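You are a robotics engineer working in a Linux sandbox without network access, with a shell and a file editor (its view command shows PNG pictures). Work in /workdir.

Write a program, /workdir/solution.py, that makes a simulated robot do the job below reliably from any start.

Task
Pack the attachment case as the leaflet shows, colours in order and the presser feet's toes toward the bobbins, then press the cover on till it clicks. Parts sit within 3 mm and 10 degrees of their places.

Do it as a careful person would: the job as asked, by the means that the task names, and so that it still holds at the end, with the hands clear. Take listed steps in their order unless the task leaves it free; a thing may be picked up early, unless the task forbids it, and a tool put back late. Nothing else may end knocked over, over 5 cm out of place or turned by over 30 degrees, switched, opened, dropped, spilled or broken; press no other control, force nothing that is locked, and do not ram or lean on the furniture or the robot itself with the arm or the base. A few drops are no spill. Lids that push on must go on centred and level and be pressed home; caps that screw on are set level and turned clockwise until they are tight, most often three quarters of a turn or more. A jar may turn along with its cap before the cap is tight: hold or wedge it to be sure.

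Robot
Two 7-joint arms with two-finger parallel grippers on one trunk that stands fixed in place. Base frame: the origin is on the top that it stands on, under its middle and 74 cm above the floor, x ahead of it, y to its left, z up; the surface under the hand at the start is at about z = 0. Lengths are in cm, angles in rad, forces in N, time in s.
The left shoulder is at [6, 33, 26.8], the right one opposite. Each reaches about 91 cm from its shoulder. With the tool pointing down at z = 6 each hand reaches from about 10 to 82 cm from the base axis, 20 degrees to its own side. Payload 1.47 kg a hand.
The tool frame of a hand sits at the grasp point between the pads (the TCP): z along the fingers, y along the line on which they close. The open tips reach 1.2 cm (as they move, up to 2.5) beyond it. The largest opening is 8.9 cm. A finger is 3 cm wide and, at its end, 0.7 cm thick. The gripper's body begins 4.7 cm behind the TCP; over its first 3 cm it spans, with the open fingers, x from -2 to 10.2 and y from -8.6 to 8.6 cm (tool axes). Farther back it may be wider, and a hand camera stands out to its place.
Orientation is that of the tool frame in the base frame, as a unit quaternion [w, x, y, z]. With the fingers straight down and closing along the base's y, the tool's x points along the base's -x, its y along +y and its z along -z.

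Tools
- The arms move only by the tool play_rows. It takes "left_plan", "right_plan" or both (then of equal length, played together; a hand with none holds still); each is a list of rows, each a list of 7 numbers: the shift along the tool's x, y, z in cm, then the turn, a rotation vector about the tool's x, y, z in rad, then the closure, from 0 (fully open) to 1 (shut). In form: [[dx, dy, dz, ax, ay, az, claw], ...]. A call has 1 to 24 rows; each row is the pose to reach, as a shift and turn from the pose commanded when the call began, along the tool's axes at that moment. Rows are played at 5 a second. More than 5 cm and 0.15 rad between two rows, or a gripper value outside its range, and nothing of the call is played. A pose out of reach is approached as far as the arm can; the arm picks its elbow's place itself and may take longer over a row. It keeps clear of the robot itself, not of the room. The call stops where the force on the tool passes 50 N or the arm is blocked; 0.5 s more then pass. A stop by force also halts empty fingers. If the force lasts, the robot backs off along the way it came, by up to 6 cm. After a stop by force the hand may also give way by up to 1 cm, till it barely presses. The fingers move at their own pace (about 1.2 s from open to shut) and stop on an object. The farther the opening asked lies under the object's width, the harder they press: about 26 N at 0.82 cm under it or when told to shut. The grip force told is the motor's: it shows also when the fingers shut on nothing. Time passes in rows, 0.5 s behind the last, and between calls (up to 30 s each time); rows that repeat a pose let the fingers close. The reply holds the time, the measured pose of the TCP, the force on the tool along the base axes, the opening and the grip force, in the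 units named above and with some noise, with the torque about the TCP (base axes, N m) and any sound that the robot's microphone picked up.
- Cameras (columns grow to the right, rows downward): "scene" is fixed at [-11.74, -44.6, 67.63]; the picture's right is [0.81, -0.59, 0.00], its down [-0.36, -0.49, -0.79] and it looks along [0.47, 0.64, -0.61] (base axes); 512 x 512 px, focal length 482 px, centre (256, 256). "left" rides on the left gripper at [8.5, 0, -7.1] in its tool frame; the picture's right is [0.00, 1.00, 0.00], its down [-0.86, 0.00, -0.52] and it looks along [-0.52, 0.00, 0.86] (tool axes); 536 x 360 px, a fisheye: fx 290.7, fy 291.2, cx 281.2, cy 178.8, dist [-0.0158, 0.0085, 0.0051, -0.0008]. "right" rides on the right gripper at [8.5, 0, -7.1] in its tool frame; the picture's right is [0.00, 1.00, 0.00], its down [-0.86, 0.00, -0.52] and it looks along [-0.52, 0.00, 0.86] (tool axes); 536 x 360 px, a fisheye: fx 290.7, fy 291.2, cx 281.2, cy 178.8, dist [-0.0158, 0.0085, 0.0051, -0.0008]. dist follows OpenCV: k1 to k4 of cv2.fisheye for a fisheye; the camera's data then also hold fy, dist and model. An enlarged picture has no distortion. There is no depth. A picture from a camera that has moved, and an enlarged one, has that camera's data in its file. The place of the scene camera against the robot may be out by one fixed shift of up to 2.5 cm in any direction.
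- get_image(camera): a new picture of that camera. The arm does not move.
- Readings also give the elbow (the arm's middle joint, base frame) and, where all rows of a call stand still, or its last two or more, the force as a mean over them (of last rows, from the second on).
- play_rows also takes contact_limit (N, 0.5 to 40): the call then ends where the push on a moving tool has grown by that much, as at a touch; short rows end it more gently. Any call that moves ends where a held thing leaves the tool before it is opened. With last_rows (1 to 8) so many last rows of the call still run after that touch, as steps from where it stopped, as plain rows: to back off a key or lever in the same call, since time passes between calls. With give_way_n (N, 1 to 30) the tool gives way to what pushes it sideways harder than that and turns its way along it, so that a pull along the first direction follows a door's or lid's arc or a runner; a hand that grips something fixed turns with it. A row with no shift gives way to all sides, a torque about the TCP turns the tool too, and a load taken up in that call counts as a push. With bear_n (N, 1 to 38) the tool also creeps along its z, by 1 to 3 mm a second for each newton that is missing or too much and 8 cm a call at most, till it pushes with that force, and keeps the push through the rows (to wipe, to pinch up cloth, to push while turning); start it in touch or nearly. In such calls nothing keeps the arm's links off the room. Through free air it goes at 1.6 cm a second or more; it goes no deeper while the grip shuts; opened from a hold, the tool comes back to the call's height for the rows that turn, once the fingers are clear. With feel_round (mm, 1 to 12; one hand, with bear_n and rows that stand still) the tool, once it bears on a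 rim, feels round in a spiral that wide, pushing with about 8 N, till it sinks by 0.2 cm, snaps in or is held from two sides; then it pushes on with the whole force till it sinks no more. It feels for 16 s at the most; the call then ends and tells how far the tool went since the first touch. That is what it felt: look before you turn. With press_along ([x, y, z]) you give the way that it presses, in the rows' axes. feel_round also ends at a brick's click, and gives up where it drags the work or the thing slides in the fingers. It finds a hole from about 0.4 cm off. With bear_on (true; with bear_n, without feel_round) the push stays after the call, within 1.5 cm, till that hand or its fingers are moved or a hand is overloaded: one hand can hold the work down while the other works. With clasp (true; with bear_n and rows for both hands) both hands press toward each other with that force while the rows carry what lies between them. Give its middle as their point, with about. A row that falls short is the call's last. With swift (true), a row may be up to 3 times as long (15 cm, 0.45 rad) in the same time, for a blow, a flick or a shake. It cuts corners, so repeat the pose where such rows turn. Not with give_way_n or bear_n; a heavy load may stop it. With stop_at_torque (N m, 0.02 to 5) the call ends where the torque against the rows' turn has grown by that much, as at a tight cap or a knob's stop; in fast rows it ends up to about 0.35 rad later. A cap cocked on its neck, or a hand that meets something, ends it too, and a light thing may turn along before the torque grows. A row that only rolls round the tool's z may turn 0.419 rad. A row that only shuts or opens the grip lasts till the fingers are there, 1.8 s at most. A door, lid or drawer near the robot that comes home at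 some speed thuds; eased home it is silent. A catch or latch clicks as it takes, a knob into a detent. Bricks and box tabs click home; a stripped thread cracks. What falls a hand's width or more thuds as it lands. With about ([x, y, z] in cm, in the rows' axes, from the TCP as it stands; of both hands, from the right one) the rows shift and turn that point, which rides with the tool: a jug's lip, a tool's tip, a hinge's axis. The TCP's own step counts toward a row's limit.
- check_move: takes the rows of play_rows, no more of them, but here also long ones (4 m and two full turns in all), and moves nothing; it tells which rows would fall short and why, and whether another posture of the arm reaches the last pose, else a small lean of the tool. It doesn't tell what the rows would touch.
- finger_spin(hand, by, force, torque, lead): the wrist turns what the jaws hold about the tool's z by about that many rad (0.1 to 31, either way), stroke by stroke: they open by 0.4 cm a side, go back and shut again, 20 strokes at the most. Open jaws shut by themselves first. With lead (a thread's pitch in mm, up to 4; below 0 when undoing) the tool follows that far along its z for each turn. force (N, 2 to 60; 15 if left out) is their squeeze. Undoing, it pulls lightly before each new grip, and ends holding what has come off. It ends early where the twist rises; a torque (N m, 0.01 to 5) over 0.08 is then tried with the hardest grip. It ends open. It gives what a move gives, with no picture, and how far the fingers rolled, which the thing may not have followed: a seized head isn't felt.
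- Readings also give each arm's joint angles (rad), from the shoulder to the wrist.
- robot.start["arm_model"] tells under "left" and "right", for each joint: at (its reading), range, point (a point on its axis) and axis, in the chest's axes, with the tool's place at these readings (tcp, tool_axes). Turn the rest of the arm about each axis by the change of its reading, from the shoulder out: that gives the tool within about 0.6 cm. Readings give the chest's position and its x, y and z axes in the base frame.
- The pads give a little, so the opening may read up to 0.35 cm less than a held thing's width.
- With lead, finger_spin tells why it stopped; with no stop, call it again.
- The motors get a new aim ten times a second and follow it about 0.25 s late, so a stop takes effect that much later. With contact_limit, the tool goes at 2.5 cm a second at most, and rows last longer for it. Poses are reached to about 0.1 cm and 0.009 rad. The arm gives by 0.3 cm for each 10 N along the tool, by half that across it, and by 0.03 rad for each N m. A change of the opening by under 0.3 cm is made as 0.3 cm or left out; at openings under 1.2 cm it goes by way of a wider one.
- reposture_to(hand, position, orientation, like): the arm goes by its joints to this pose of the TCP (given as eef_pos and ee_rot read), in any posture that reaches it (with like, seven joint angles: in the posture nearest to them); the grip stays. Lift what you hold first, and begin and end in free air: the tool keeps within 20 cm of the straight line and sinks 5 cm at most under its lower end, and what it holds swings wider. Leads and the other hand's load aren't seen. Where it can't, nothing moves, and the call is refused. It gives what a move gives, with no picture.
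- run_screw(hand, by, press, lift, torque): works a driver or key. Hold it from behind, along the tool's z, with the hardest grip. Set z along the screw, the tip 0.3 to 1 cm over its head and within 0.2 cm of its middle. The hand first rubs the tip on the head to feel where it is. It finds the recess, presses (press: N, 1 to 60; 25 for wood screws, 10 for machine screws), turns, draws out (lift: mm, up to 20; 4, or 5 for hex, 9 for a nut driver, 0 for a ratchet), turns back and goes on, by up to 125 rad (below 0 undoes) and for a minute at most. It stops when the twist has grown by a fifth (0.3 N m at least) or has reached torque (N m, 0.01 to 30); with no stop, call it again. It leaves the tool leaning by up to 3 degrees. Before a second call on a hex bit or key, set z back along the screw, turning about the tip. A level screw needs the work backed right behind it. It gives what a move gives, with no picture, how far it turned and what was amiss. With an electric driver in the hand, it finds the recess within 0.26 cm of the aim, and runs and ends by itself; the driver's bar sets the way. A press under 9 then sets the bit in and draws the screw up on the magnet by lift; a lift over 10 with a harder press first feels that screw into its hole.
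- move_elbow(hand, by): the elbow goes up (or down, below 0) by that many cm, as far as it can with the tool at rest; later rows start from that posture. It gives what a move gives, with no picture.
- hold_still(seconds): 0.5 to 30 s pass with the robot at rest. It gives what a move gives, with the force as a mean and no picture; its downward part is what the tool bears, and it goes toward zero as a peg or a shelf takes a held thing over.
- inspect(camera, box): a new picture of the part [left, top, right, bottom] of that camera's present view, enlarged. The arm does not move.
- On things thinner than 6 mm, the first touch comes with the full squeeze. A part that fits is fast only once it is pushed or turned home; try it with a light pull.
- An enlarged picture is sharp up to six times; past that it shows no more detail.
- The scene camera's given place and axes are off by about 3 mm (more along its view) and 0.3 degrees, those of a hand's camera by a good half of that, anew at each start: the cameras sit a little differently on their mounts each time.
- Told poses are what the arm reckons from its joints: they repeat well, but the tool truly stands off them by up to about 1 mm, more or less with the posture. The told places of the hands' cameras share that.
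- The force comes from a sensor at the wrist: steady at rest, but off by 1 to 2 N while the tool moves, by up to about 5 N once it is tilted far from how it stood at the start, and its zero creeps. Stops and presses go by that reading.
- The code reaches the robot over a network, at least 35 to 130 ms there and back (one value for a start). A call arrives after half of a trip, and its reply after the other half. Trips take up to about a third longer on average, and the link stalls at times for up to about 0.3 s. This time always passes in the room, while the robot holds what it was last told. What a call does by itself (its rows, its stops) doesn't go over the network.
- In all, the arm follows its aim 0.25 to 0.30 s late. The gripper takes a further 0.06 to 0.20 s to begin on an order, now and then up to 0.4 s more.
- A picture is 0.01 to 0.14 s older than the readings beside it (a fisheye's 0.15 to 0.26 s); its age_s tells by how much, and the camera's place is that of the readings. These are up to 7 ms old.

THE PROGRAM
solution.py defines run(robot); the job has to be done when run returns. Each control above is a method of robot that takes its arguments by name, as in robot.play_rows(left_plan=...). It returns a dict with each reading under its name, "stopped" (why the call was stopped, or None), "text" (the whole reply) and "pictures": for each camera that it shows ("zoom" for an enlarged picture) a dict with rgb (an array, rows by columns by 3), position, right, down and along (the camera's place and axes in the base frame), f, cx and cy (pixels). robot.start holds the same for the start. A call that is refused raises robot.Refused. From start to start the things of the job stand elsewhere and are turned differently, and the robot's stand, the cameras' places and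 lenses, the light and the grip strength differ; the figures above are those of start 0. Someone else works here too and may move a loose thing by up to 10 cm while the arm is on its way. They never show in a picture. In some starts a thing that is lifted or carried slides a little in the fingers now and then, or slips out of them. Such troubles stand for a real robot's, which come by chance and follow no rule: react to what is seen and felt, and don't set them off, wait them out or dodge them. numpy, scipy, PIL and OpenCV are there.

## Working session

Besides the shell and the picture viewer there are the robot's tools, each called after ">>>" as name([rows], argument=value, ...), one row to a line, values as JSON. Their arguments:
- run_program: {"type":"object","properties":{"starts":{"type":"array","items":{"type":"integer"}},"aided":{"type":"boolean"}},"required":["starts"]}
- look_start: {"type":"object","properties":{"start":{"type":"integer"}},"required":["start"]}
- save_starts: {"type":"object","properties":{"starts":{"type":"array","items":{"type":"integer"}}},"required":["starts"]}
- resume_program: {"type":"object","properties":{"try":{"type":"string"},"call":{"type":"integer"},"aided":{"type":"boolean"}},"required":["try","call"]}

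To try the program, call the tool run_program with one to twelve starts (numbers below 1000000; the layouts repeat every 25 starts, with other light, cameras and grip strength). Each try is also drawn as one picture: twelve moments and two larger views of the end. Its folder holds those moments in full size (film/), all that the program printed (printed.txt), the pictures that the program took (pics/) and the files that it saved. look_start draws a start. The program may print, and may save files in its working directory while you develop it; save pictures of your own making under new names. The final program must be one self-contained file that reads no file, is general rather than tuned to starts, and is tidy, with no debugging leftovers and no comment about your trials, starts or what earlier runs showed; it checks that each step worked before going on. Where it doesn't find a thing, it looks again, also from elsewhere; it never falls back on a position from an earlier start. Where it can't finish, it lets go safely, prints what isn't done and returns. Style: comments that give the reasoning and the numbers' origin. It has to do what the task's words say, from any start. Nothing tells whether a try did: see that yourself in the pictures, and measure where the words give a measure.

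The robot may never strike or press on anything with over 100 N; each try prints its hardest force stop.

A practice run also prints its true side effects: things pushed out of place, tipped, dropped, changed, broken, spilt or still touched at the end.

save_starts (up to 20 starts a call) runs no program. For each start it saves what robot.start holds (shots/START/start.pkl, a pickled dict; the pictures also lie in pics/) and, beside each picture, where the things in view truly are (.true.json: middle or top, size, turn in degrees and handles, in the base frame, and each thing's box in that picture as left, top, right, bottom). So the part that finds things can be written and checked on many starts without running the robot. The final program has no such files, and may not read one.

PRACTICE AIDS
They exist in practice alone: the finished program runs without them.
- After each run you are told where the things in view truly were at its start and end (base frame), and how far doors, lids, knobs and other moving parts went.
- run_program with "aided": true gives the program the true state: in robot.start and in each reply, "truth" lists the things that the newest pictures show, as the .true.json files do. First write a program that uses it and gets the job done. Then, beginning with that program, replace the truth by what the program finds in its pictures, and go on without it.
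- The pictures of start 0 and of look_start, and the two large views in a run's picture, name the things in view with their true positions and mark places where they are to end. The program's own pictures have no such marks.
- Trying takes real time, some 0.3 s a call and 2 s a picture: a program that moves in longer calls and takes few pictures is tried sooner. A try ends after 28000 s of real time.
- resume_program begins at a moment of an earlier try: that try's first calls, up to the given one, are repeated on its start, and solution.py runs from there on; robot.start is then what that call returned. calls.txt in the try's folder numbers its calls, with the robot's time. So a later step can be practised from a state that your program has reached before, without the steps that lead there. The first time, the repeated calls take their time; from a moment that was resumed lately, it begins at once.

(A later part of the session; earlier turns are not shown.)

```bash
cd /workdir && cat src/a_geom.py src/b_view.py
```

```text
from collections import namedtuple
from functools import cached_property, lru_cache
from itertools import islice, product

import cv2
import numpy as np
from scipy.ndimage import gaussian_filter1d, maximum_filter1d
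from scipy.optimize import least_squares
from scipy.spatial import ConvexHull
from scipy.spatial.transform import Rotation

PI = np.pi
EX, EY, EZ = np.eye(3)


# ----------------------------------------------------------------------------
# Poses: 4 x 4 matrices, lengths in cm
# ----------------------------------------------------------------------------

def pose(position=(0, 0, 0), turn=(0, 0, 0)):
    """A pose from a position and a rotation vector."""
    T = np.eye(4)
    T[:3, :3] = cv2.Rodrigues(np.asarray(turn, float))[0]
    T[:3, 3] = position
    return T


def upright(x, y, z, yaw=0.0):
    return pose((x, y, z), (0, 0, yaw))


def inverse(T):
    inv = np.eye(4)
    inv[:3, :3] = T[:3, :3].T
    inv[:3, 3] = -T[:3, :3].T @ T[:3, 3]
    return inv


def apply(T, points):
    return np.asarray(points, float) @ T[:3, :3].T + T[:3, 3]


def turn_of(T):
    return Rotation.from_matrix(T[:3, :3]).as_rotvec()


def yaw_of(T):
    return np.arctan2(T[1, 0] - T[0, 1], T[0, 0] + T[1, 1])


def lean_of(T):
    return np.arccos(np.clip(T[2, 2], -1, 1))


def shifted(T, by):
    """The same pose moved along the base axes."""
    return pose(by) @ T


def turned(T, point, turn):
    """The same pose turned about a point, by a rotation vector in the base axes."""
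    return pose(point, turn) @ pose(-point) @ T


def between(a, b, cm, rad=0.13):
    """Even steps from pose a (left out) to pose b; play_rows takes 0.15 rad a row at most."""
    shift, turn = b[:3, 3] - a[:3, 3], turn_of(inverse(a) @ b)
    n = int(max(norm(shift) / cm, norm(turn) / rad)) + 1
    return [shifted(a @ pose(turn=turn * k / n), shift * k / n) for k in range(1, n + 1)]


def wrap(angle):
    return (angle + PI) % (2 * PI) - PI


def norm(v):
    return np.linalg.norm(v, axis=-1)


def unit(v):
    return v / (norm(v)[..., None] + 1e-12)


def first(pair):
    """The key by which (score, thing) and (cost, thing) pairs are sorted."""
    return pair[0]


# ----------------------------------------------------------------------------
# Shapes: sampled edges for the camera, simple solids for hiding and clearance
# ----------------------------------------------------------------------------

# Weights of an edge as an outline and as a crease. A rounded crease is only a soft
# band with a wandering highlight; an inner corner can never be an outline.
SHARP, SOFT, OUTLINE, INNER = (1, 1), (1, 0.15), (1, 0), (0, 1)


class Shape:
    """A thing's edges and solids in its own frame (origin under its middle).

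    Each edge sample holds its point, its direction, the normals of the two
    faces that meet there, the radius it is rounded with, and two weights:
    for when it shows as an outline (one face in view) and as a crease (both).
    """

    def __init__(self, step):
        self.step = step
        self.edges = np.zeros((0, 15))
        self.solids = []

    def _add(self, point, along, face_a, face_b, radius, shows):
        n = len(point)
        columns = [np.broadcast_to(v, (n, 3)) for v in (point, along, face_a, face_b)]
        self.edges = np.vstack([self.edges, np.hstack(columns + [np.tile([radius, *shows], (n, 1))])])

    def line(self, a, b, face_a, face_b, radius=0.0, shows=SOFT):
        a, b = np.array(a, float), np.array(b, float)
        length = norm(b - a)
        # The ends are left out: corners are blunt and confuse the edge search.
        trim = min(radius + 0.4 * self.step, length / 2) / length
        t = np.linspace(trim, 1 - trim, max(2, round(length / self.step)))
        axis = a + t[:, None] * (b - a) - radius * (np.array(face_a) + face_b)
        self._add(axis, (b - a) / length, face_a, face_b, radius, shows)

    def rim(self, x, y, w, l, z, face, radius=0.0, hole=False, shows=SOFT):
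        """The four level edges of a rectangle whose level face looks along face."""
        for out, side, a, b in ((EX, EY, w, l), (EY, EX, l, w)):
            for sign in (-1, 1):
                middle = np.array([x, y, z]) + sign * out * a / 2
                wall = -sign * out if hole else sign * out
                self.line(middle - side * b / 2, middle + side * b / 2, wall, face, radius, shows)

    def posts(self, x, y, w, l, z0, z1, radius=0.0):
        for i in (-1, 1):
            for j in (-1, 1):
                corner = (x + i * w / 2, y + j * l / 2)
                self.line((*corner, z0), (*corner, z1), i * EX, j * EY, radius)

    def block(self, x, y, w, l, z0, z1, radius=0.0):
        """A box; one that starts above z = 0 stands on another and has no lower rim."""
        self.rim(x, y, w, l, z1, EZ, radius)
        if z0 == 0:
            self.rim(x, y, w, l, z0, -EZ, radius)
        self.posts(x, y, w, l, z0, z1, radius)
        self.box(x, y, w, l, z0, z1)

    def ring(self, x, y, r, z, face_a, face_b, shows=SHARP):
        """A level circle; its faces are given as (outward, upward)."""
        n = max(10, round(2 * PI * r / self.step))
        angle = np.arange(n) * 2 * PI / n
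        out = np.stack([np.cos(angle), np.sin(angle), 0 * angle], 1)
        faces = [unit(out * f[0] + EZ * f[1]) for f in (face_a, face_b)]
        self._add(out * r + (x, y, z), np.cross(EZ, out), *faces, 0.0, shows)

    def cone(self, x, y, r0, r1, z0, z1):
        self.solids.append(("cone", x, y, r0, r1, z0, z1))

    def box(self, x, y, w, l, z0, z1):
        self.solids.append(("box", x, y, w / 2, l / 2, z0, z1))

    def lathe(self, *profile):
        """A turned body from (radius, height, weights of that ring), bottom to top."""
        pairs = list(zip(profile, profile[1:]))
        faces = [(0, -1)] + [(b[1] - a[1], a[0] - b[0]) for a, b in pairs] + [(0, 1)]
        for i, (r, z, shows) in enumerate(profile):
            self.ring(0, 0, r, z, faces[i], faces[i + 1], shows)
        for a, b in pairs:
            self.cone(0, 0, a[0], b[0], a[1], b[1])

    def include(self, other, x, y, z):
        self.edges = np.vstack([self.edges, other.edges + np.r_[x, y, z, np.zeros(12)]])
        self.solids += [(kind, x0 + x, y0 + y, a, b, z0 + z, z1 + z) for kind, x0, y0, a, b, z0, z1 in other.solids]

    def corners(self):
        """For each solid, points whose convex hull it is."""
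        square = np.array([(-1, -1), (-1, 1), (1, 1), (1, -1)])
        circle = np.array([(np.cos(a), np.sin(a)) for a in np.arange(16) * PI / 8])
        for kind, x, y, a, b, z0, z1 in self.solids:
            ends = (square * (a, b),) * 2 if kind == "box" else (circle * a, circle * b)
            yield np.vstack([np.c_[end + (x, y), np.full(len(end), z)] for end, z in zip(ends, (z0, z1))])

    @cached_property
    def hull(self):
        return np.vstack(list(self.corners()))

    @cached_property
    def bounds(self):
        return self.hull.min(0), self.hull.max(0)

    def lowest(self, T):
        return apply(T, self.hull)[:, 2].min()

    def skin(self, step):
        """Points about step apart on the solids' surfaces."""
        points = []
        for kind, x, y, a, b, z0, z1 in self.solids:
            spread = [np.linspace(-1, 1, int(size / step) + 2) for size in (2 * a, 2 * b, z1 - z0)]
            if kind == "box":
                grid = np.stack(np.meshgrid(*spread), -1).reshape(-1, 3)
                grid = grid[abs(grid).max(1) > 0.999] * (a, b, 1)
            else:
                angle, t = (v.ravel() for v in np.meshgrid(np.arange(0, 2 * PI, step / max(a, b)), spread[2]))
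                r = a + (b - a) * (t + 1) / 2
                grid = np.c_[r * np.cos(angle), r * np.sin(angle), t]
            points.append(grid * (1, 1, (z1 - z0) / 2) + (x, y, (z0 + z1) / 2))
        return np.vstack(points)

    def distance(self, points):
        """Distance of points from the solids, below 0 inside."""
        best = np.full(points.shape[:-1], np.inf)
        for kind, x, y, a, b, z0, z1 in self.solids:
            dx, dy, z = points[..., 0] - x, points[..., 1] - y, points[..., 2]
            gaps = [abs(z - (z0 + z1) / 2) - (z1 - z0) / 2]
            if kind == "box":
                gaps += [abs(dx) - a, abs(dy) - b]
            else:
                gaps.append(np.hypot(dx, dy) - a - (b - a) * np.clip((z - z0) / (z1 - z0), 0, 1))
            outside = np.sqrt(sum(np.maximum(g, 0) ** 2 for g in gaps))
            best = np.minimum(best, outside + np.minimum(np.maximum.reduce(gaps), 0))
        return best

    def outline(self, eye):
        """Points, directions and weights of all edges as seen from eye; hidden ones weigh 0."""
        point, along, face_a, face_b = (self.edges[:, i:i + 3] for i in (0, 3, 6, 9))
        radius, as_outline, as_crease = self.edges[:, 12:].T
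        sight = unit(eye - point)
        front_a, front_b = (face_a * sight).sum(1) > 0, (face_b * sight).sum(1) > 0
        crease = front_a & front_b
        # A rounded outline lies where the sight grazes it.
        graze = unit(np.cross(along, sight))
        graze *= np.sign((graze * (face_a + face_b)).sum(1))[:, None]
        point = point + radius[:, None] * np.where(crease[:, None], unit(face_a + face_b), graze)
        weight = crease * as_crease + (front_a ^ front_b) * as_outline
        # The solids have sharp corners, so sight lines start from just outside them.
        start = point + 0.6 * radius[:, None] * (face_a + face_b)
        for flank, way, shows in self._flanks(eye):
            point, start, along = np.vstack([point, flank]), np.vstack([start, flank]), np.vstack([along, way])
            weight = np.append(weight, np.full(len(flank), shows))
        return point, along, weight * ~self.blocks(start, eye, 0.012)

    def _flanks(self, eye):
        """The two straight outlines of each cone: where the sight is tangent to it."""
        for kind, x, y, r0, r1, z0, z1 in self.solids:
            if kind == "cone":
                t = np.linspace(0.1, 0.9, max(2, round((z1 - z0) / self.step)))[:, None]
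                cosine = (r0 + (r1 - r0) * (eye[2] - z0) / (z1 - z0)) / (np.hypot(eye[0] - x, eye[1] - y) + 1e-9)
                for side in (-1, 1):
                    angle = np.arctan2(eye[1] - y, eye[0] - x) + side * np.arccos(np.clip(cosine, -1, 1))
                    out = np.array([np.cos(angle), np.sin(angle), 0])
                    a, b = out * r0 + (x, y, z0), out * r1 + (x, y, z1)
                    yield a + t * (b - a), np.tile(unit(b - a), (len(t), 1)), float(abs(cosine) < 0.9)

    def blocks(self, points, eye, depth):
        """Whether the sight from each point to the eye runs deeper than depth through a solid."""
        ray = eye - points + 1e-9
        hit = np.zeros(len(points), bool)
        for kind, x, y, a, b, z0, z1 in self.solids:
            half = np.array([*((a, b) if kind == "box" else [max(a, b)] * 2), (z1 - z0) / 2]) - depth
            ends = (np.array([-half, half])[:, None] + (x, y, (z0 + z1) / 2) - points) / ray
            enter, leave = np.maximum(ends.min(0).max(1), 0), np.minimum(ends.max(0).min(1), 1)
            through = enter < leave
            if kind == "cone":
                p = points[:, None] + ray[:, None] * np.linspace(enter, leave, 9).T[..., None]
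                radius = a + (b - a) * (p[..., 2] - z0) / (z1 - z0)
                through &= (np.hypot(p[..., 0] - x, p[..., 1] - y) < radius - depth).any(1)
            hit |= through
        return hit


# ----------------------------------------------------------------------------
# Pictures, and fitting a shape's edges to them
# ----------------------------------------------------------------------------

FEW_EDGES = 30  # fewer samples than this, half a bobbin's rim, can fit by chance and count for less


class View:
    """A picture, its camera's pose, and the (shape, pose) pairs known to stand in the way."""

    def __init__(self, picture, camera, screens=()):
        self.data = picture
        self.image = picture["rgb"].astype(np.float32)
        self.smooth = cv2.GaussianBlur(self.image, (0, 0), 1.0)
        self.camera = camera
        self.screens = list(screens)
        self._lines = {}

    @property
    def eye(self):
        return self.camera[:3, 3]

    def pixels(self, points):
        """Array coordinates (column, row) of points; the told centre counts from a pixel's corner."""
        c = (np.asarray(points, float) - self.eye) @ self.camera[:3, :3]
        if self.data.get("model") == "fisheye":
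            r = np.hypot(c[..., 0], c[..., 1]) + 1e-9
            angle = np.minimum(np.arctan2(r, c[..., 2]), 1.5)
            scale = angle * np.polyval([*self.data["dist"][::-1], 1], angle ** 2) / r
        else:
            scale = 1 / np.maximum(c[..., 2], 1e-3)
        focal = (self.data["f"], self.data.get("fy", self.data["f"]))
        return c[..., :2] * scale[..., None] * focal + (self.data["cx"] - 0.5, self.data["cy"] - 0.5)

    def inside(self, uv, border=0):
        rows, columns = self.image.shape[:2]
        return ((uv >= border) & (uv <= (columns - 1 - border, rows - 1 - border))).all(-1)

    def sample(self, uv):
        uv = uv.astype(np.float32)
        return cv2.remap(self.image, uv[..., 0], uv[..., 1], cv2.INTER_LINEAR,
                         borderMode=cv2.BORDER_REPLICATE)

    def scale_at(self, point):
        """Pixels per cm at a point."""
        return self.data["f"] / norm(point - self.eye)

    def sees(self, points):
        """Which points are in the picture and, with 0.3 mm to spare, behind none of the screens."""
        seen = self.inside(self.pixels(points), 4)
        for shape, T in self.screens:
            back = inverse(T)
            seen &= ~shape.blocks(apply(back, points), apply(back, self.eye), -0.03)
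        return seen

    def edges_of(self, shape, T):
        """A posed shape's visible edges: points, pixels, normals in the picture, weights."""
        point, along, weight = shape.outline(apply(inverse(T), self.eye))
        point, along, weight = apply(T, point[weight > 0]), along[weight > 0] @ T[:3, :3].T, weight[weight > 0]
        seen = self.sees(point)
        point, along, uv = point[seen], along[seen], self.pixels(point[seen])
        run = self.pixels(point + 0.01 * along) - uv
        # An edge that is seen end-on is short in the picture, and counts as little.
        length = np.minimum(norm(run) / (0.01 * self.scale_at(point)), 1)
        return point, uv, unit(run)[:, ::-1] * (1, -1), weight[seen] * length

    def nearest_edges(self, uv, normal, reach):
        """Offset (px) along each normal to the likeliest edge, and its strength from 0 to 1."""
        t = np.arange(-int(2.5 * reach + 4), int(2.5 * reach + 4) + 1)
        lines = uv[:, None] + normal[:, None] * t[:, None]
        along = (normal[:, ::-1] * (-1, 1))[:, None]
        # Three parallel lines, 2 px apart, average the grain out.
        profile = sum(self.sample(lines + k * along) for k in (-2, 0, 2)) / 3
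        slope = norm(gaussian_filter1d(profile, 1.0, axis=1, order=1))
        peak = (slope[:, 1:-1] >= slope[:, :-2]) & (slope[:, 1:-1] > slope[:, 2:])
        merit = peak * (edge_strength(slope) * slope ** 0.3)[:, 1:-1] * np.exp(-t[1:-1] ** 2 / (2 * reach ** 2))
        row, i = np.arange(len(uv)), merit.argmax(1) + 1
        left, top, right = slope[row, i - 1], slope[row, i], slope[row, i + 1]
        offset = t[i] + np.clip(0.5 * (left - right) / np.minimum(left - 2 * top + right, -1e-6), -1, 1)
        return offset, edge_strength(top) * (merit.max(1) > 0)

    def line_field(self, blur):
        """Per pixel, the nearby edges' strength times exp(2i * their normal's angle).

        Doubling the angle makes light-to-dark equal dark-to-light (bare metal shows
        both), and lets clutter of all directions cancel.
        """
        blur = round(max(blur, 1.0), 1)
        if blur not in self._lines:
            gx, gy = (cv2.Sobel(self.smooth, cv2.CV_32F, i, 1 - i, scale=1 / 8) for i in (1, 0))
            doubled = ((gx + 1j * gy) ** 2).sum(2)
            slope = np.sqrt(abs(doubled))
            crest = slope / (cv2.dilate(slope, np.ones((3, 3))) + 1e-6)
            field = doubled / (abs(doubled) + 1e-6) * edge_strength(slope) * crest ** 4
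            real, imag = (cv2.GaussianBlur(part.astype(np.float32), (0, 0), blur) for part in (field.real, field.imag))
            self._lines[blur] = (real + 1j * imag) * blur
        return self._lines[blur]


def edge_strength(slope):
    """Grain makes slopes of about 1 grey level a pixel, true edges 4 and more."""
    return slope ** 2 / (slope ** 2 + 3.0 ** 2)


def support(shape, T, view):
    """The share of a posed shape's visible edges that the picture bears out."""
    point, uv, normal, weight = view.edges_of(shape, T)
    if not len(point):
        return 0.0
    # The shapes are true to about 0.15 mm, the edge finder to a pixel.
    slack = np.hypot(1.0, 0.015 * view.scale_at(T[:3, 3]))
    offset, strength = view.nearest_edges(uv, normal, slack)
    return (weight * strength * np.exp(-(offset / slack) ** 2 / 2)).sum() / max(weight.sum(), FEW_EDGES)


def fit(shape, start, views, spread, reach, frame=None):
    """The pose near start at which the shape's edges lie on those of the pictures.

    spread: how far (cm, rad) it may be off along and about the axes of frame.
    reach: how far (cm) edges are sought at first; this narrows to a pixel or two.
    """
    frame = start if frame is None else frame
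    local, axes = inverse(frame) @ start, frame[:3, :3].T
    x, stiffness = np.zeros(6), 1 / np.array(spread, float) ** 2
    for wideness in [*np.linspace(1, 0, 7), 0]:
        T, A, b = frame @ pose(x[:3], x[3:]) @ local, np.diag(stiffness), -stiffness * x
        for view in views:
            point, uv, normal, weight = view.edges_of(shape, T)
            if len(point) < 6:
                continue
            scale = view.scale_at(T[:3, 3])
            last = np.hypot(1.0, 0.012 * scale)
            pixels = last * max(reach * scale / last, 1) ** wideness
            offset, strength = view.nearest_edges(uv, normal, pixels)
            # Neighbouring samples err together, so each counts as no better than the reach.
            weight = weight * strength / (1 + (offset / (0.6 * pixels)) ** 2) / pixels ** 2
            moves = [*axes, *(np.cross(axis, point - apply(frame, x[:3])) for axis in axes)]
            J = np.stack([((view.pixels(point + 1e-4 * m) - uv) * normal).sum(1) / 1e-4 for m in moves], 1)
            A, b = A + J.T @ (weight[:, None] * J), b + J.T @ (weight * offset)
        x += np.linalg.solve(A, b)
    return frame @ pose(x[:3], x[3:]) @ local


def scan(shape, poses, view, span, step, directions=(EX, EY)):
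    """Each pose slid by up to span along the directions to where it suits the picture best.

    Returns (score, pose) pairs, the best first. Over such short slides the
    outline keeps its look, so it is only shifted in the picture.
    """
    field = view.line_field(0.7 * step * view.scale_at(poses[0][:3, 3]))
    steps = np.arange(-round(span / step), round(span / step) + 1) * step
    slides = np.stack(np.meshgrid(*[steps] * len(directions)), -1).reshape(-1, len(directions)) @ directions
    found = []
    for T in poses:
        point, uv, normal, weight = view.edges_of(shape, T)
        if len(point) < 6:
            found.append((0.0, T))
            continue
        middle = point.mean(0)
        at = np.rint(uv + (view.pixels(middle + slides) - view.pixels(middle))[:, None]).astype(int)
        lines = field[np.clip(at[..., 1], 0, field.shape[0] - 1), np.clip(at[..., 0], 0, field.shape[1] - 1)]
        score = (lines @ (weight * (normal[:, 0] - 1j * normal[:, 1]) ** 2)).real / max(weight.sum(), FEW_EDGES)
        found.append((score.max(), shifted(T, slides[score.argmax()])))
    return sorted(found, key=first, reverse=True)
```

```bash
cd /workdir && cat src/c_things.py src/d_arm.py
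```

```text
# ----------------------------------------------------------------------------
# The things of the job. All sizes are measured from enlarged hand-camera views.
# ----------------------------------------------------------------------------

FOAM_TOP, POCKET_FLOOR, PEG_TOP, BASE_TOP = 1.57, 1.22, 2.5, 1.0
POCKET_PLAY = 0.06  # between a part and each wall of its pocket


def bobbin_shape():
    shape = Shape(0.1)
    shape.lathe((1.043, 0, SHARP), (1.043, 0.9, SHARP))
    for z, face in ((0, -1), (0.9, 1)):
        shape.ring(0, 0, 0.31, z, (-1, 0), (0, face))
    return shape


def foot_shape(width, length):
    """A sole with a needle slot in its toe (toward -y) and a forked shank near its heel."""
    shape = Shape(0.1)
    y, slot, fork = length / 2 - 0.85, 0.105, 0.175
    shape.block(0, 0, width, length, 0, 0.4, 0.09)
    shape.rim(0, y, 0.8, 1.0, 2.4, EZ, 0.055)
    shape.posts(0, y, 0.8, 1.0, 0.4, 2.4, 0.055)
    shape.box(0, y, 0.8, 1.0, 0.4, 1.5)
    shape.rim(0, y, 0.8, 2 * fork, 1.5, EZ, shows=SHARP)
    for side in (-1, 1):
        shape.box(0, y + side * (0.5 + fork) / 2, 0.8, 0.5 - fork, 1.5, 2.4)
        shape.line((-0.4, y + side * fork, 2.4), (0.4, y + side * fork, 2.4), -side * EY, EZ, shows=SHARP)
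        for other in (-1, 1):
            prong = (0.4 * other, y + side * fork)
            shape.line((*prong, 1.5), (*prong, 2.4), -side * EY, other * EX, shows=SHARP)
            z = 0.2 + 0.2 * other
            shape.line((side * slot, -length / 2, z), (side * slot, -0.21, z), -side * EX, other * EZ, shows=SHARP)
    return shape


def bobbin_case_shape():
    shape = Shape(0.1)
    shape.lathe((1.15, 0.1, SHARP), (1.15, 1.06, OUTLINE), (0.95, 1.36, SHARP))
    shape.block(0, 0, 1.8, 0.5, 1.36, 1.48, 0.04)
    return shape


def pack_shape():
    shape = Shape(0.12)
    shape.block(0, 0, 4.8, 2.2, 0, 1.5, 0.07)
    return shape


def oil_shape():
    shape = Shape(0.12)
    shape.lathe((1.3, 0.1, SHARP), (1.3, 2.4, SHARP), (0.65, 3.0, INNER), (0.65, 3.6, OUTLINE), (0.2, 4.2, SHARP))
    return shape


def guide_shape():
    shape = Shape(0.1)
    shape.block(0, 0, 1.9, 3.4, 0, 0.57, 0.09)
    shape.block(0, 0, 1.2, 2.6, 0.57, 1.6, 0.11)
    shape.rim(0, 0, 1.2, 2.6, 0.57, EZ, shows=INNER)
    return shape


def handle_shape():
    """The cover's handle, in the cover's frame."""
    shape = Shape(0.15)
    shape.block(0, 0, 6.9, 1.58, 5.2, 7.0, 0.29)
    shape.rim(0, 0, 6.9, 1.58, 5.22, -EZ, 0.29)
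    return shape


def cover_shape():
    """Of the clear shell only the top's rim shows well, and it hides nothing."""
    shape = Shape(0.5)
    shape.rim(0, 0, 20.16, 13.85, 5.2, EZ, shows=SHARP)
    shape.include(handle_shape(), 0, 0, 0)
    return shape


def leaflet_shape():
    """An A3 card that leans back by 27 degrees, from the middle of its foot; its prop ends 19.3 cm behind."""
    shape = Shape(1.0)
    top, front = np.array([0, 13.5, 26.5]), unit(np.array([0, -26.5, 13.5]))
    for end, out in ((0 * top, -unit(top)), (top, unit(top))):
        shape.line(end - 21 * EX, end + 21 * EX, front, out, shows=SHARP)
    for side in (-1, 1):
        shape.line(side * 21 * EX, top + side * 21 * EX, front, side * EX, shows=SHARP)
    return shape


def leaflet_body():
    """The leaflet as a stair of boxes, 0.3 cm too large for the error of its pose."""
    shape = Shape(1.0)
    for z in np.arange(0, 27, 1.5):
        front = z * 13.5 / 26.5 - 0.3
        shape.box(0, (front + 19.6) / 2, 42.6, 19.6 - front, z, z + 1.5)
    return shape


def case_shape(parts):
    """The case with the edges of those seats that are still empty."""
    shape = Shape(0.5)
    shape.block(0, 0, 21, 14.6, 0, BASE_TOP, 0.12)
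    shape.rim(0, 0, 19.6, 13.2, FOAM_TOP, EZ, shows=OUTLINE)
    shape.step = 0.25
    for part in (part for part in parts if not part.packed):
        x, y, _ = part.seat[:3, 3]
        half = np.array(part.shape.solids[0][3:5]) + POCKET_PLAY
        if part.on_peg:
            shape.ring(x, y, 0.157, PEG_TOP, (1, 1), (0, 1))
            continue
        # A pale floor shows against the dark foam: up to the near rim, and to the foot of the far wall.
        for z, shows in ((FOAM_TOP, OUTLINE), (POCKET_FLOOR, INNER)):
            if part.round:
                shape.ring(x, y, half[0], z, (-1, 0), (0, 1), shows)
            else:
                shape.rim(x, y, *2 * half, z, EZ, hole=True, shows=shows)
    return shape


def contents_shape(parts):
    """The parts in their seats. Under the cover they show better than the case, whose outline its walls wash out."""
    shape = Shape(1)
    for part in parts:
        shape.include(part.shape, *part.seat[:3, 3])
    shape.box(0, 0, 19.6, 13.2, 0, FOAM_TOP)
    return shape


class Part:
    """A thing of the job, and what is known of where it is: its pose T, or None.

    seat: its place in the case's frame (x to the robot's right, y away from it).
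    alike: the turn about z after which it looks the same; 0 for any.
    holds: (direction in which the jaws may close, width there); 'None' is any direction.
    pinch: the point between the fingertips, in its own frame.
    hue: of its colour, in degrees; None for bare metal and black.
    shown: how far toward the camera it is held from the fingers' middle, lest they hide it.
    """

    def __init__(self, name, shape, seat, alike, holds, pinch, hue=None, shown=0.0):
        self.name, self.shape, self.body, self.seat = name, shape, shape, pose(seat)
        self.alike, self.holds, self.pinch, self.hue, self.shown = alike, holds, np.array(pinch, float), hue, shown
        self.round = any(direction is None for direction, _ in holds)
        self.on_peg = seat[2] == FOAM_TOP  # bobbins: they have no upside
        self.lettered = name.endswith("pack")
        self.T, self.merit, self.packed = None, 0.0, False
        self.last_seen, self.steps, self.failed = None, 0, []

    @property
    def middle(self):
        return np.mean(self.body.bounds, 0)

    @property
    def place(self):
        return apply(self.T, self.middle)

    @property
    def standing(self):
        return lean_of(self.T) < 0.06

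    def lose(self):
        self.last_seen = self.last_seen if self.T is None else self.place
        self.T, self.merit, self.packed = None, 0.0, False

    def aligned(self, T, like):
        """Of the poses that look the same as T, the one whose yaw is nearest to that of like."""
        turn = yaw_of(inverse(T) @ like)
        return T @ pose(turn=(self.alike * round(turn / self.alike) if self.alike else turn) * EZ)


def job_parts():
    """The parts in the leaflet's order, with the seats that it shows for them."""
    parts = []
    for i, (colour, hue) in enumerate((("red", 0), ("yellow", 50), ("green", 140), ("blue", 220))):
        parts.append(Part(colour + " bobbin", bobbin_shape(), (-7.5 + 3.6 * i, -4.5, FOAM_TOP), 0,
                          [(None, 2.1)], (0, 0, 0.2), hue))
    for name, x, size, hue in (("zip", -7.7, (1.1, 3.6), None), ("gliding", -4.1, (1.6, 3.0), None),
                               ("hemming", -0.5, (2.2, 2.5), 42)):
        parts.append(Part(name + " foot", foot_shape(*size), (x, -0.2, POCKET_FLOOR), 2 * PI,
                          [(PI / 2, 1.0), (0, 0.8)], (0, size[1] / 2 - 0.85, 0.9), hue, 0.8))
    for y in (-4.3, -0.3):
        parts.append(Part("bobbin case", bobbin_case_shape(), (7.4, y, POCKET_FLOOR), PI,
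                          [(None, 2.3)], (0, 0, 0.5)))
    for colour, x, hue in (("orange", -6.4, 25), ("purple", -0.2, 290)):
        parts.append(Part(colour + " needle pack", pack_shape(), (x, 4.4, POCKET_FLOOR), PI,
                          [(PI / 2, 2.2), (0, 4.8)], (0, 0, 0.55), hue))
    parts.append(Part("oil bottle", oil_shape(), (7.0, 4.0, POCKET_FLOOR), 0, [(None, 2.6)], (0, 0, 0.7), 50))
    parts.append(Part("seam guide", guide_shape(), (3.4, -0.2, POCKET_FLOOR), PI,
                      [(0, 1.2), (PI / 2, 2.6)], (0, 0, 0.75), None, 0.7))
    return parts


def job_cover():
    cover = Part("cover", cover_shape(), (0, 0, BASE_TOP), PI, [(PI / 2, 1.6), (0, 6.9)], (0, 0, 5.4), 220)
    cover.body = Shape(1)
    cover.body.box(0, 0, 20.4, 14, 0, 5.2)
    cover.body.box(0, 0, 6.9, 1.6, 5.2, 7.0)
    return cover


def job_case(parts):
    case = Part("case", Shape(1), (0, 0, 0), 2 * PI, [], (0, 0, 0))
    case.body.box(0, 0, 21, 14.6, 0, BASE_TOP)
    case.body.box(0, 0, 19.6, 13.2, 0, FOAM_TOP)
    for part in parts:
        if part.on_peg:
            case.body.cone(*part.seat[:2, 3], 0.27, 0.27, FOAM_TOP, PEG_TOP)
    return case


def tip_reach(gap):
    """How far the fingertips reach beyond the TCP: they swing on 5.5 cm links, 1.24 when open."""
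    return 1.24 + np.sqrt(5.5 ** 2 - (gap / 2 - 0.9) ** 2) - 4.204


def gripper_shape(gap):
    """Fingertips, fingers, knuckles, body and camera in the tool frame."""
    shape, tip = Shape(1), tip_reach(gap)
    for side in (-1, 1):
        for width, thick, z0, z1 in ((3, 0.75, tip - 1.25, tip), (3, 1.4, tip - 4, tip - 1.25), (3.4, 4.2, -4.7, tip - 4)):
            shape.box(0, side * (gap + thick) / 2, width, thick, z0, z1)
    shape.box(0, 0, 7, 10.4, -12, -4.7)
    return shape


# ----------------------------------------------------------------------------
# An arm with its hand and camera
# ----------------------------------------------------------------------------

OPEN = 8.9
# The hand camera in the tool frame, as described: it looks 31 degrees in toward the fingers.
MOUNT = pose((8.5, 0, -7.1), (0, -0.5428, 0)) @ pose(turn=(0, 0, PI / 2))
# Kept from the joints' stops (rad): at one the robot would swing its elbow out, except at the elbow's own.
OFF_STOPS = np.array([0.12, 0.12, 0.12, 0.06, 0.12, 0.12, 0.12])
# How far (cm) the elbow is under its highest place: at the first a long move halts to raise it,
# and move_elbow leaves about the second.
WANDERED, RAISED = 1.3, 0.65


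class Mishap(Exception):
    """A step did not work out; the job looks again and goes on from what it then sees."""


def hand_pose(position, yaw, tilt=0.0):
    """Fingers down, the camera looking toward yaw; a tilt of 0.54 turns its view straight down."""
    return upright(*position, yaw) @ pose(turn=(0, PI + tilt, 0))


def heading(T):
    """The yaw of hand_pose: the line on which the jaws close stays about level."""
    return np.arctan2(-T[0, 1], T[1, 1])


def backed(T, cm):
    return T @ pose((0, 0, -cm))


class Arm:
    def __init__(self, robot, name):
        self.robot, self.name = robot, name
        model, chest = robot.start["arm_model"][name], np.array(robot.start["chest position"])
        self.pivots, self.axes = np.array(model["point"]) + chest, np.array(model["axis"])
        self.zero, self.limits = np.array(model["at"]), np.array(model["range"]).T
        # With the third joint past a quarter turn, the elbow would fold over to its other side.
        self.limits[:, 2] = -1.7, 1.7
        self.home = pose(model["tcp"] + chest)
        self.home[:3, :3] = Rotation.from_matrix(np.transpose(model["tool_axes"])).as_matrix()
        self.shoulder = self.pivots[0]
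        self.side = np.sign(self.shoulder[1])
        self.mount, self.calibrated, self.parked = MOUNT, False, False
        self.asked, self.heard, self.aim = OPEN, "", self.home
        self.read(robot.start)

    def ask(self, control, **arguments):
        try:
            return getattr(self.robot, control)(**arguments)
        except self.robot.Refused as refusal:
            raise Mishap(f"{control} was refused: {refusal}") from refusal

    def read(self, reply):
        w, x, y, z = reply[self.name + "_ee_rot"]
        self.T = pose(reply[self.name + "_eef_pos"], Rotation.from_quat([x, y, z, w]).as_rotvec())
        self.joints = np.array(reply[self.name + "_joint angles"])
        self.gap = reply[self.name + "_finger_gap"]
        self.force = np.array(reply[self.name + "_contact_force"])
        self.stopped = reply["stopped"]
        self.heard += str(reply.get("heard") or "")
        # Rows count from the commanded pose, which is not told. Each move ends some 0.3 mm off it,
        # anew each time, so a reading corrects the reckoning only in part unless the move was cut short.
        # Under a load the arm has given way, and the reading tells nothing of it.
        off = inverse(self.aim) @ self.T
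        if not self.stopped and norm(off[:3, 3]) < 0.2 and norm(turn_of(off)) < 0.02:
            self.aim = self.aim @ pose(0.3 * off[:3, 3], 0.3 * turn_of(off))
        elif self.stopped or norm(self.force) < 8:
            self.aim = self.T
        self.time = reply["time"]  # DBG
        if (self.stopped and "as was asked" not in self.stopped) or reply.get("heard"): log(self.name, "STOP", self.stopped, "HEARD", reply.get("heard"), "at", self.T[:3, 3].round(2), "gap", self.gap, "F", self.force)  # DBG

    def chain(self, joints):
        """The tool's pose and the joints' pivots and axes at these joint angles."""
        R, shift = np.eye(3), np.zeros(3)
        pivots, axes = np.empty((7, 3)), np.empty((7, 3))
        for i, angle in enumerate(joints - self.zero):
            pivots[i], axes[i] = R @ self.pivots[i] + shift, R @ self.axes[i]
            R = R @ cv2.Rodrigues(self.axes[i] * angle)[0]
            shift = pivots[i] - R @ self.pivots[i]
        T = pose(shift)
        T[:3, :3] = R
        return T @ self.home, pivots, axes

    def solve(self, joints, goal, rounds=5, free=1):
        """The joint angles at a nearby goal, or None. Like the robot, it moves the (free) joints least."""
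        # A joint that starts close to its stop may stay that close.
        low = np.minimum(self.limits[0] + OFF_STOPS, joints - 0.02)
        high = np.maximum(self.limits[1] - OFF_STOPS, joints + 0.02)
        for _ in range(rounds):
            T, pivots, axes = self.chain(joints)
            # 30 cm, about a link's length, weigh as much as one rad.
            error = np.r_[(goal - T)[:3, 3] / 30, cv2.Rodrigues(goal[:3, :3] @ T[:3, :3].T)[0].ravel()]
            if norm(error) < 0.003:
                return joints if ((low < joints) & (joints < high)).all() else None
            J = np.vstack([np.cross(axes, T[:3, 3] - pivots).T / 30, axes.T]) * free
            step = J.T @ np.linalg.solve(J @ J.T + 1e-4 * np.eye(6), error)
            joints = joints + step / max(abs(step).max() / 0.3, 1)
        return None

    def posture(self, T):
        """The joint angles at T with the elbow at its highest, where the third joint is at 0; or None."""
        guess = np.array([-self.side * self.bearing(T), 0, 0, 2.0, 0, 1.0, self.side * self.twist(T)])
        return self.solve(np.clip(guess, -2.9, 2.9), T, 20, np.arange(7) != 2)

    def sag(self, joints):
        """How far the elbow is under the top of its circle round the line from shoulder to wrist."""
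        _, pivots, _ = self.chain(joints)
        line, upper = unit(pivots[5] - pivots[1]), pivots[3] - pivots[1]
        spoke = upper - line * (line @ upper)
        return norm(spoke) * norm(line[:2]) - spoke[2]

    def raised(self, joints, T):
        """The joint angles to be expected after raise_elbow; the sag grows with the square of the swing."""
        top = self.posture(T)
        if top is None:
            return None
        guess = top + (joints - top) * np.sqrt(RAISED / self.sag(joints))
        return self.solve(guess, T, 10, np.arange(7) != 2)

    def raise_elbow(self):
        """Left to itself the elbow wanders aside. At its highest it is in line with the hand, away from walls."""
        if self.sag(self.joints) > RAISED:
            before = self.joints  # DBG
            self.read(self.ask("move_elbow", hand=self.name, by=20))
            log("elbow", self.name, "%.2f %.2f" % (self.sag(before), self.sag(self.joints)), before, self.joints[:3])  # DBG

    def links(self, joints):
        """Middles of balls that, 7 cm in radius, take in the arm from shoulder to flange."""
        _, pivots, axes = self.chain(joints)
        bend = pivots[4] + axes[4] * (axes[4] @ (pivots[3] - pivots[4]))
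        knots = (pivots[1], pivots[2], pivots[3], bend, pivots[4], pivots[6])
        return np.vstack([np.linspace(a, b, n) for a, b, n in zip(knots, knots[1:], (5, 2, 2, 7, 3))])

    def bearing(self, T):
        return np.arctan2(T[1, 3] - self.shoulder[1], T[0, 3] - self.shoulder[0])

    def twist(self, T):
        """About the last joint's angle: 0 with the camera on the far side, at its stop near pi."""
        return wrap(heading(T) - self.bearing(T) - PI)

    def over(self, point, twist, tilt):
        return hand_pose(point, self.bearing(pose(point)) + PI + twist, tilt)

    def aimed(self, point, twist, tilt, distance):
        """A pose from which the camera has a point in the middle of its picture."""
        T = self.over(point, twist, tilt)
        return shifted(T, point - apply(T @ MOUNT, distance * EZ))

    def rows(self, poses):
        closure = float(np.clip(1 - self.asked / OPEN, 0, 1))
        rows, last = [], np.zeros(3)
        for T in poses:
            step = inverse(self.aim) @ T
            turn = turn_of(step)
            # Past half a circle the vector would flip, and the robot would turn the other way round.
            last = min(turn, turn - 2 * PI * unit(turn), key=lambda v: norm(v - last))
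            rows.append([*map(float, (*step[:3, 3], *last)), closure])
        return {self.name + "_plan": rows}

    def play(self, poses, **options):
        """Runs through the poses, a row each; returns why it was stopped, or None."""
        # 20 rows a call keep a call's turn under half a circle.
        for start in range(0, len(poses), 20):
            rows = between(self.aim, poses[start], 4.9, 0.148)
            if len(rows) > 2:
                raise Mishap("the arm fell short of its way")
            rows += poses[start + 1:start + 20]
            reply = self.ask("play_rows", **self.rows(rows), **options)
            self.aim = rows[-1]
            self.read(reply)
            if self.stopped:
                return self.stopped
        return None

    def follow(self, poses):
        """A move through free air; a row at rest at its end lets the arm settle."""
        if self.play(poses + poses[-1:]):
            raise Mishap("the move was stopped: " + self.stopped)
        if norm((self.T - poses[-1])[:3, 3]) > 0.6:
            raise Mishap("the arm fell short of its goal")

    def sweep(self, poses):
        """A long move, in legs after each of which the elbow is raised."""
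        while poses:
            joints, rows = self.joints, 0
            while rows < len(poses) and (rows < 4 or joints is None or self.sag(joints) < WANDERED):
                joints, rows = joints if joints is None else self.solve(joints, poses[rows]), rows + 1
            self.follow(poses[:rows])
            poses = poses[rows:]
            if poses:
                self.raise_elbow()

    def go(self, goal, cm=1.5):
        self.follow(between(self.aim, goal, cm))

    def feel(self, goal, cm, newtons):
        """Goes toward goal in rows of so many cm; returns whether a push of so many newtons stopped it."""
        return bool(self.play(between(self.aim, goal, cm) + [goal], contact_limit=newtons))

    def set_gap(self, gap):
        self.asked = min(gap, OPEN)
        self.play([self.aim] * 3)

    def would_follow(self, *legs):
        """Asks the robot, which knows its reach and its own body best; it takes 24 rows."""
        picks = [leg[i] for leg in legs for i in np.unique(np.linspace(0, len(leg) - 1, 11).astype(int))]
        try:
            reply = self.ask("check_move", **self.rows(picks))
        except Mishap:
            return False
        if "every row is in reach" not in reply["text"]: log("check", reply["text"][:300])  # DBG
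        return "fall short" not in reply["text"]

    def view(self, picture):
        # The told camera pose is off by more than the tool's pose with the mount behind it.
        view = View(picture, self.T @ self.mount, [(gripper_shape(self.gap), self.T)])
        keep(self, view)  # DBG
        return view

    def look(self):
        return self.view(self.ask("get_image", camera=self.name)["pictures"][self.name])

    def zoom(self, point, radius):
        """An enlarged picture of a ball round a point, as far as the camera has it in view."""
        whole = View(self.robot.start["pictures"][self.name], self.T @ self.mount)
        middle, half = whole.pixels(point), radius * whole.scale_at(point)
        size = np.array(whole.image.shape[1::-1]) - 1
        middle = np.clip(middle, 4, size - 4)
        box = np.r_[np.maximum(middle - half, 0), np.minimum(middle + half, size)]
        return self.view(self.ask("inspect", camera=self.name, box=[int(v) for v in box])["pictures"]["zoom"])
```

```bash
cd /workdir && cat src/e_room.py
```

```text
# ----------------------------------------------------------------------------
# The room, and ways through it
# ----------------------------------------------------------------------------

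LINK = 8.5  # kept free round the arm's middle line: 7 cm of housing and 1.5 to spare
ROW = 2.5  # cm a row in transit, which is 12 cm a second
CLEAR = 8.5  # fingertips this high pass over all that is loose; the cover is the tallest, with 7 cm
TALL = 27.0  # the leaflet's height; whatever else stands on the table is taken to be as tall
HIGH = 36.0  # a TCP this high clears it, wherever it stands
CELL, CORNER, CELLS = 0.5, np.array([-20, -110]), (240, 440)  # the grid of all maps; x runs down the rows


def cell_of(points):
    index = np.rint((points[..., :2] - CORNER) / CELL).astype(int)
    return np.clip(index[..., 0], 0, CELLS[0] - 1), np.clip(index[..., 1], 0, CELLS[1] - 1)


def cell_points(z):
    rows, columns = np.indices(CELLS)
    return np.dstack([rows * CELL + CORNER[0], columns * CELL + CORNER[1], np.full(CELLS, z)])


def disc(radius):
    n = round(radius / CELL)
    return (np.hypot(*np.mgrid[-n:n + 1, -n:n + 1]) < n + 0.5).astype(np.uint8)


def opened(mask, radius):
    """The parts of a map's mask that hold a disc of this radius."""
    return cv2.morphologyEx(mask.astype(np.uint8), cv2.MORPH_OPEN, disc(radius)) > 0


def stand_shape():
    """The robot's own fixed parts: the mast with its plate, and the arms' columns with their plugs."""
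    shape = Shape(1)
    shape.cone(0, 0, 4.9, 4.9, 0, 7)
    shape.box(-3, 0, 18.6, 5, 0, 9.3)
    shape.box(-5, 0, 14.6, 5, 9.3, 60)
    for y in (-33, 33):
        shape.cone(6, y, 6.4, 6.4, 0, 18)
        shape.box(-2, y, 7, 7, 0, 5)
        shape.cone(6, y, 9.5, 9.5, 18, 34)
    return shape


@lru_cache(maxsize=None)
def hand_points(gap, step):
    """Points on the hand, its camera and the wrist, at most step apart on the fingers."""
    bulk = Shape(1)
    bulk.box(7, 0, 7, 8, -10.5, -5.7)
    bulk.cone(0, 0, 5, 5, -22, -13)
    fingers = gripper_shape(gap).skin(step)
    coarse = gripper_shape(gap).skin(1.4)
    return np.vstack([fingers[fingers[:, 2] > -2], coarse[coarse[:, 2] <= -2], bulk.skin(1.8)])


def heights_of(bodies, margin):
    """A map of the highest of the (shape, pose) pairs within margin of each cell."""
    heights = np.zeros(CELLS, np.float32)
    solids = [apply(T, corners) for shape, T in bodies for corners in shape.corners()]
    for solid in sorted(solids, key=lambda points: points[:, 2].max()):
        hull = cv2.convexHull(np.stack(cell_of(solid)[::-1], 1).astype(np.int32))
        cv2.fillConvexPoly(heights, hull, float(solid[:, 2].max()))
    return cv2.dilate(heights, disc(margin))


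def distances(body, points):
    """Distance of each point from a (shape, pose) pair, up to 2 cm."""
    shape, T = body
    local, result = apply(inverse(T), points), np.full(points.shape[:-1], 2.0)
    near = ((local > shape.bounds[0] - 2) & (local < shape.bounds[1] + 2)).all(-1)
    if near.any():
        result[near] = np.minimum(shape.distance(local[near]), 2.0)
    return result


def apply_each(poses, points):
    return points @ poses[:, :3, :3].transpose(0, 2, 1) + poses[:, None, :3, 3]


def rows_through(knots):
    legs = [between(a, b, 1.4 * ROW, 0.14) for a, b in zip(knots, knots[1:]) if abs(a - b).max() > 0.002]
    return sum(legs, []) or knots[-1:]


def level_way(arm, start, joints, goal, bow, turning):
    """Poses a row apart on a line bowed sideways by bow; the wrist turns in the given part of it."""
    t = np.linspace(0, 1, 41)
    a, b = start[:3, 3], goal[:3, 3]
    # A hand that only turns on the spot bows toward or away from the robot.
    aside = unit(np.cross(EZ, b - a + 0.5 * EY))
    points = a + np.outer(t, b - a) + bow * np.outer(np.sin(PI * t), aside)
    # The last joint tells which way round the wrist stands; it can't pass through pi.
    twist = arm.side * joints[6] + wrap(arm.twist(start) - arm.side * joints[6])
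    done = np.interp(t, turning, (0, 1))
    bearing = np.unwrap(np.arctan2(*(points - arm.shoulder)[:, 1::-1].T))
    yaw = bearing + PI + twist + done * (arm.twist(goal) - twist)
    leans = [turn_of(inverse(hand_pose(a, heading(T))) @ T) for T in (start, goal)]
    lean = leans[0] + np.outer(done, leans[1] - leans[0])
    turn = np.hypot(np.diff(yaw), norm(np.diff(lean, axis=0)))
    rows = np.r_[0, np.cumsum(np.maximum(norm(np.diff(points, axis=0)) / ROW, turn / 0.13) + 1e-6)]
    at = np.linspace(0, rows[-1], int(rows[-1]) + 2)
    samples = np.array([np.interp(at, rows, column) for column in np.c_[points, yaw, lean].T]).T
    return np.array([hand_pose(s[:3], s[3]) @ pose(turn=s[4:]) for s in samples])


class Room:
    def __init__(self, arms, things):
        self.arms, self.things = arms, things
        self.stand, self.leaflet, self.clutter = [(stand_shape(), np.eye(4))], [], []
        self.seen, self.bare = np.zeros(CELLS, bool), np.zeros(CELLS, bool)
        # Walls may stand just beyond what the arms now take up, until table is seen farther out.
        taken = np.vstack([self.balls(arm, arm.joints) for arm in arms])
        self.low, self.high = taken[:, :2].min(0) - LINK, taken[:, :2].max(0) + LINK
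        self.low[0] = -np.inf

    @staticmethod
    def balls(arm, joints):
        """The arm's links, and two more balls for the hand."""
        return np.vstack([arm.links(joints), apply(arm.chain(joints)[0], [(3, 0, -8), (0, 0, -3)])])

    def other(self, arm):
        return next(a for a in self.arms if a is not arm)

    def fixed(self):
        return self.stand + self.leaflet + self.clutter

    def loose(self, but=()):
        return [(thing.body, thing.T) for thing in self.things if thing.T is not None and thing not in but]

    def within_walls(self, points):
        """Distance of each point from the nearest wall."""
        return np.minimum(points[..., :2] - self.low, self.high - points[..., :2]).min(-1)

    def take_in(self, chart):
        """Moves the walls out to the table's visible edge, less 1 cm for the blur."""
        self.seen |= chart.seen
        self.bare |= opened(chart.table, 1.5)
        table = chart.main_table()[:, :2]
        if (self.within_walls(table) > 0).any():
            self.low, self.high = np.minimum(self.low, table.min(0) + 1), np.maximum(self.high, table.max(0) - 1)

    def mark_clutter(self):
        """Boxes over all that is larger than a part and was never seen as table."""
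        points, shape = cell_points(0), Shape(1)
        # Behind x = 15 the robot's own body is in the pictures, and the table ends.
        unknown = opened(self.seen & ~self.bare & (self.within_walls(points) > 0) & (points[..., 0] > 15), 4)
        for row in range(0, CELLS[0], 8):
            ends = np.flatnonzero(np.diff(np.r_[0, unknown[row:row + 8].any(0), 0])) * CELL + CORNER[1]
            for y0, y1 in ends.reshape(-1, 2):
                shape.box((row + 4) * CELL + CORNER[0], (y0 + y1) / 2, 8 * CELL, y1 - y0, 0, TALL)
        self.clutter = [(shape, np.eye(4))] if shape.solids else []
        log("clutter", len(shape.solids), shape.solids and shape.bounds)  # DBG

    def in_sight(self, point, eye):
        """Whether a point is over the table, which ends 10 cm behind the mast, and no fixed thing hides it."""
        line = np.linspace(point, eye, 60)
        return (point[0] > -10 and self.within_walls(point) > -1
                and all(distances(body, line).min() > 0 for body in self.fixed()))

    def clearances(self, points, but):
        """Least distance of the points from the walls and from each body, up to 2 cm."""
        return np.array([min(self.within_walls(points).min(), 2.0)]
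                        + [distances(body, points).min() for body in self.fixed() + self.loose(but)])

    def elbow_room(self, arm, postures, alone):
        """Least distance of the arm's middle line from the walls, the table, the other arm and each tall thing.

        If it is to be alone, only the other arm's shoulder counts: the rest can get out of the way.
        """
        balls, other = np.array([self.balls(arm, joints) for joints in postures]), self.other(arm)
        links, others = balls[:, :-2], self.balls(other, other.joints)[:1 if alone else None]
        # The last five balls are the wrist and the hand, which are slimmer than the arm.
        apart = norm(balls[..., None, :] - others).min((0, 2)) - np.where(np.arange(balls.shape[1]) < balls.shape[1] - 5, 7, 4.5)
        gaps = [self.within_walls(links).min(), links[..., 2].min() - 1.5, apart.min()]
        return np.array(gaps + [shape.distance(apply(inverse(T), links)).min() for shape, T in self.leaflet + self.clutter])

    def posture(self, arm, T):
        """The arm's joint angles at T, if it reaches there and has room; else None."""
        joints = arm.posture(T)
        # With the sixth joint near 0 the wrist is stretched straight, and can't bend sideways.
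        if joints is None or joints[5] < 0.2:
            return None
        return joints if self.elbow_room(arm, [joints], True).min() >= LINK else None

    def rollout(self, arm, joints, poses, alone=False):
        """The joint angles after the poses; None if the arm can't follow or would come near something."""
        postures = [joints]
        for T in poses:
            joints = arm.solve(postures[-1], T)
            # Near a singular posture a small step of the tool swings the joints far.
            if joints is None or abs(joints - postures[-1]).max() > 0.4:
                self.why = ("ik", len(postures), len(poses), postures[-1].round(2))  # DBG
                return None
            postures.append(joints)
            if arm.sag(joints) > WANDERED and (raised := arm.raised(joints, T)) is not None:
                postures.append(raised)
        # An arm that is close to something to begin with may need a little of its spare to get away.
        least = np.minimum(self.elbow_room(arm, postures[:1], alone) - 0.7, LINK)
        self.why = ("room", self.elbow_room(arm, postures, alone).round(1), least.round(1))  # DBG
        return postures[-1] if (self.elbow_room(arm, postures, alone) >= least).all() else None

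    def route(self, arm, start, joints, goal, points, floor, but=(), alone=False):
        """The poses of a way from start to goal and the joint angles at its end, or None.

        The hand's and its load's points stay above floor, and 1 cm above the loose things that they
        pass over. Of the bowed ways and the timings of the wrist's turn the shortest and lowest wins.
        """
        if not self.hand_passes([goal], points, but):
            return None
        heights = np.maximum(heights_of(self.loose(but), 1.5) + 1.0, floor)
        ways = []
        for bow, turning in product((0, 7, -7, 15, -15, 26, -26), ((0, 1), (0, 0.35), (0.65, 1), (0.35, 0.65))):
            poses = level_way(arm, start, joints, goal, bow, turning)
            placed = apply_each(poses, points)
            lack = np.maximum((heights[cell_of(placed)] - placed[..., 2]).max(1), 0)
            for least in (0, 10, 28):
                # The arm lags by a row or two and cuts corners, so it rises that much sooner.
                lift = maximum_filter1d(np.maximum(lack, least - placed[..., 2].min(1)), 5, mode="nearest")
                if least == 0 or least > max(floor, placed[..., 2].min()):
                    ways.append((len(poses) + 0.15 * lift.sum() + lift.max(), poses, lift))
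        ways = (rows_through([start, *(shifted(T, z * EZ) for T, z in zip(poses, lift)), goal])
                for _, poses, lift in sorted(ways, key=first))
        for rows in islice((rows for rows in ways if self.hand_passes([start] + rows, points, but)), 10):
            end = self.rollout(arm, joints, rows, alone)
            if end is not None:
                return rows, end
            log("rollout failed", self.why)  # DBG
        log("no route", arm.name, start[:3, 3].round(1), goal[:3, 3].round(1), joints)  # DBG
        return None

    def hand_passes(self, poses, points, but):
        """Whether the points keep 1 cm from walls and fixed things; less only near an end that is closer."""
        poses = np.array(poses)
        placed = apply_each(poses, points)
        free = np.min([self.within_walls(placed)] + [distances(body, placed) for body in self.fixed()], axis=(0, 2))
        ends = [free[i] - 0.1 + 0.1 * norm(poses[:, :3, 3] - poses[i, :3, 3]) for i in (0, -1)]
        if free[-1] < 0.05 or (free < np.minimum(np.minimum(*ends), 1.0)).any():
            return False
        # The last rows come down among the loose things.
        return all(distances(body, placed[-3:]).min() > 0.1 for body in self.loose(but))

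    def rise(self, arm):
        """Takes an empty hand out from among the things, so that it can open and turn freely."""
        lack = CLEAR - apply(arm.T, hand_points(round(arm.gap, 1), 1.0))[:, 2].min()
        if lack > 0.3:
            arm.go(shifted(arm.T, lack * EZ), ROW)

    def way_to(self, arm, goal, floor=CLEAR, alone=False):
        """The rows that take an empty hand, wide open, to goal; or None."""
        way = self.route(arm, arm.T, arm.joints, goal, hand_points(OPEN, 1.0), floor, alone=alone)
        return way and way[0]

    def travel(self, arm, goal, floor=CLEAR):
        """Goes to goal if there is a way."""
        self.rise(arm)
        arm.raise_elbow()
        rows = self.way_to(arm, goal, floor)
        if rows is None or not arm.would_follow(rows):
            return False
        arm.asked, arm.parked = OPEN, False
        arm.sweep(rows)
        return True

    def park(self, arm):
        """Out of the other arm's way, as far to its own side as the walls allow."""
        # A hand that is high up makes the elbow lean back; by a near wall it has to stay low.
        places = product(arm.side * np.array([1.0, 0.6, 0.2, -0.1, -0.4]), ((40, HIGH), (38, 14), (30, 14)))
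        for bearing, (reach, z) in () if arm.parked else places:
            T = arm.over(arm.shoulder * (1, 1, 0) + (reach * np.cos(bearing), reach * np.sin(bearing), z), 0, 0)
            if self.posture(arm, T) is not None and self.travel(arm, T):
                arm.raise_elbow()
                log("parked", arm.name, bearing, reach, z)  # DBG
                break
        arm.parked = True
```

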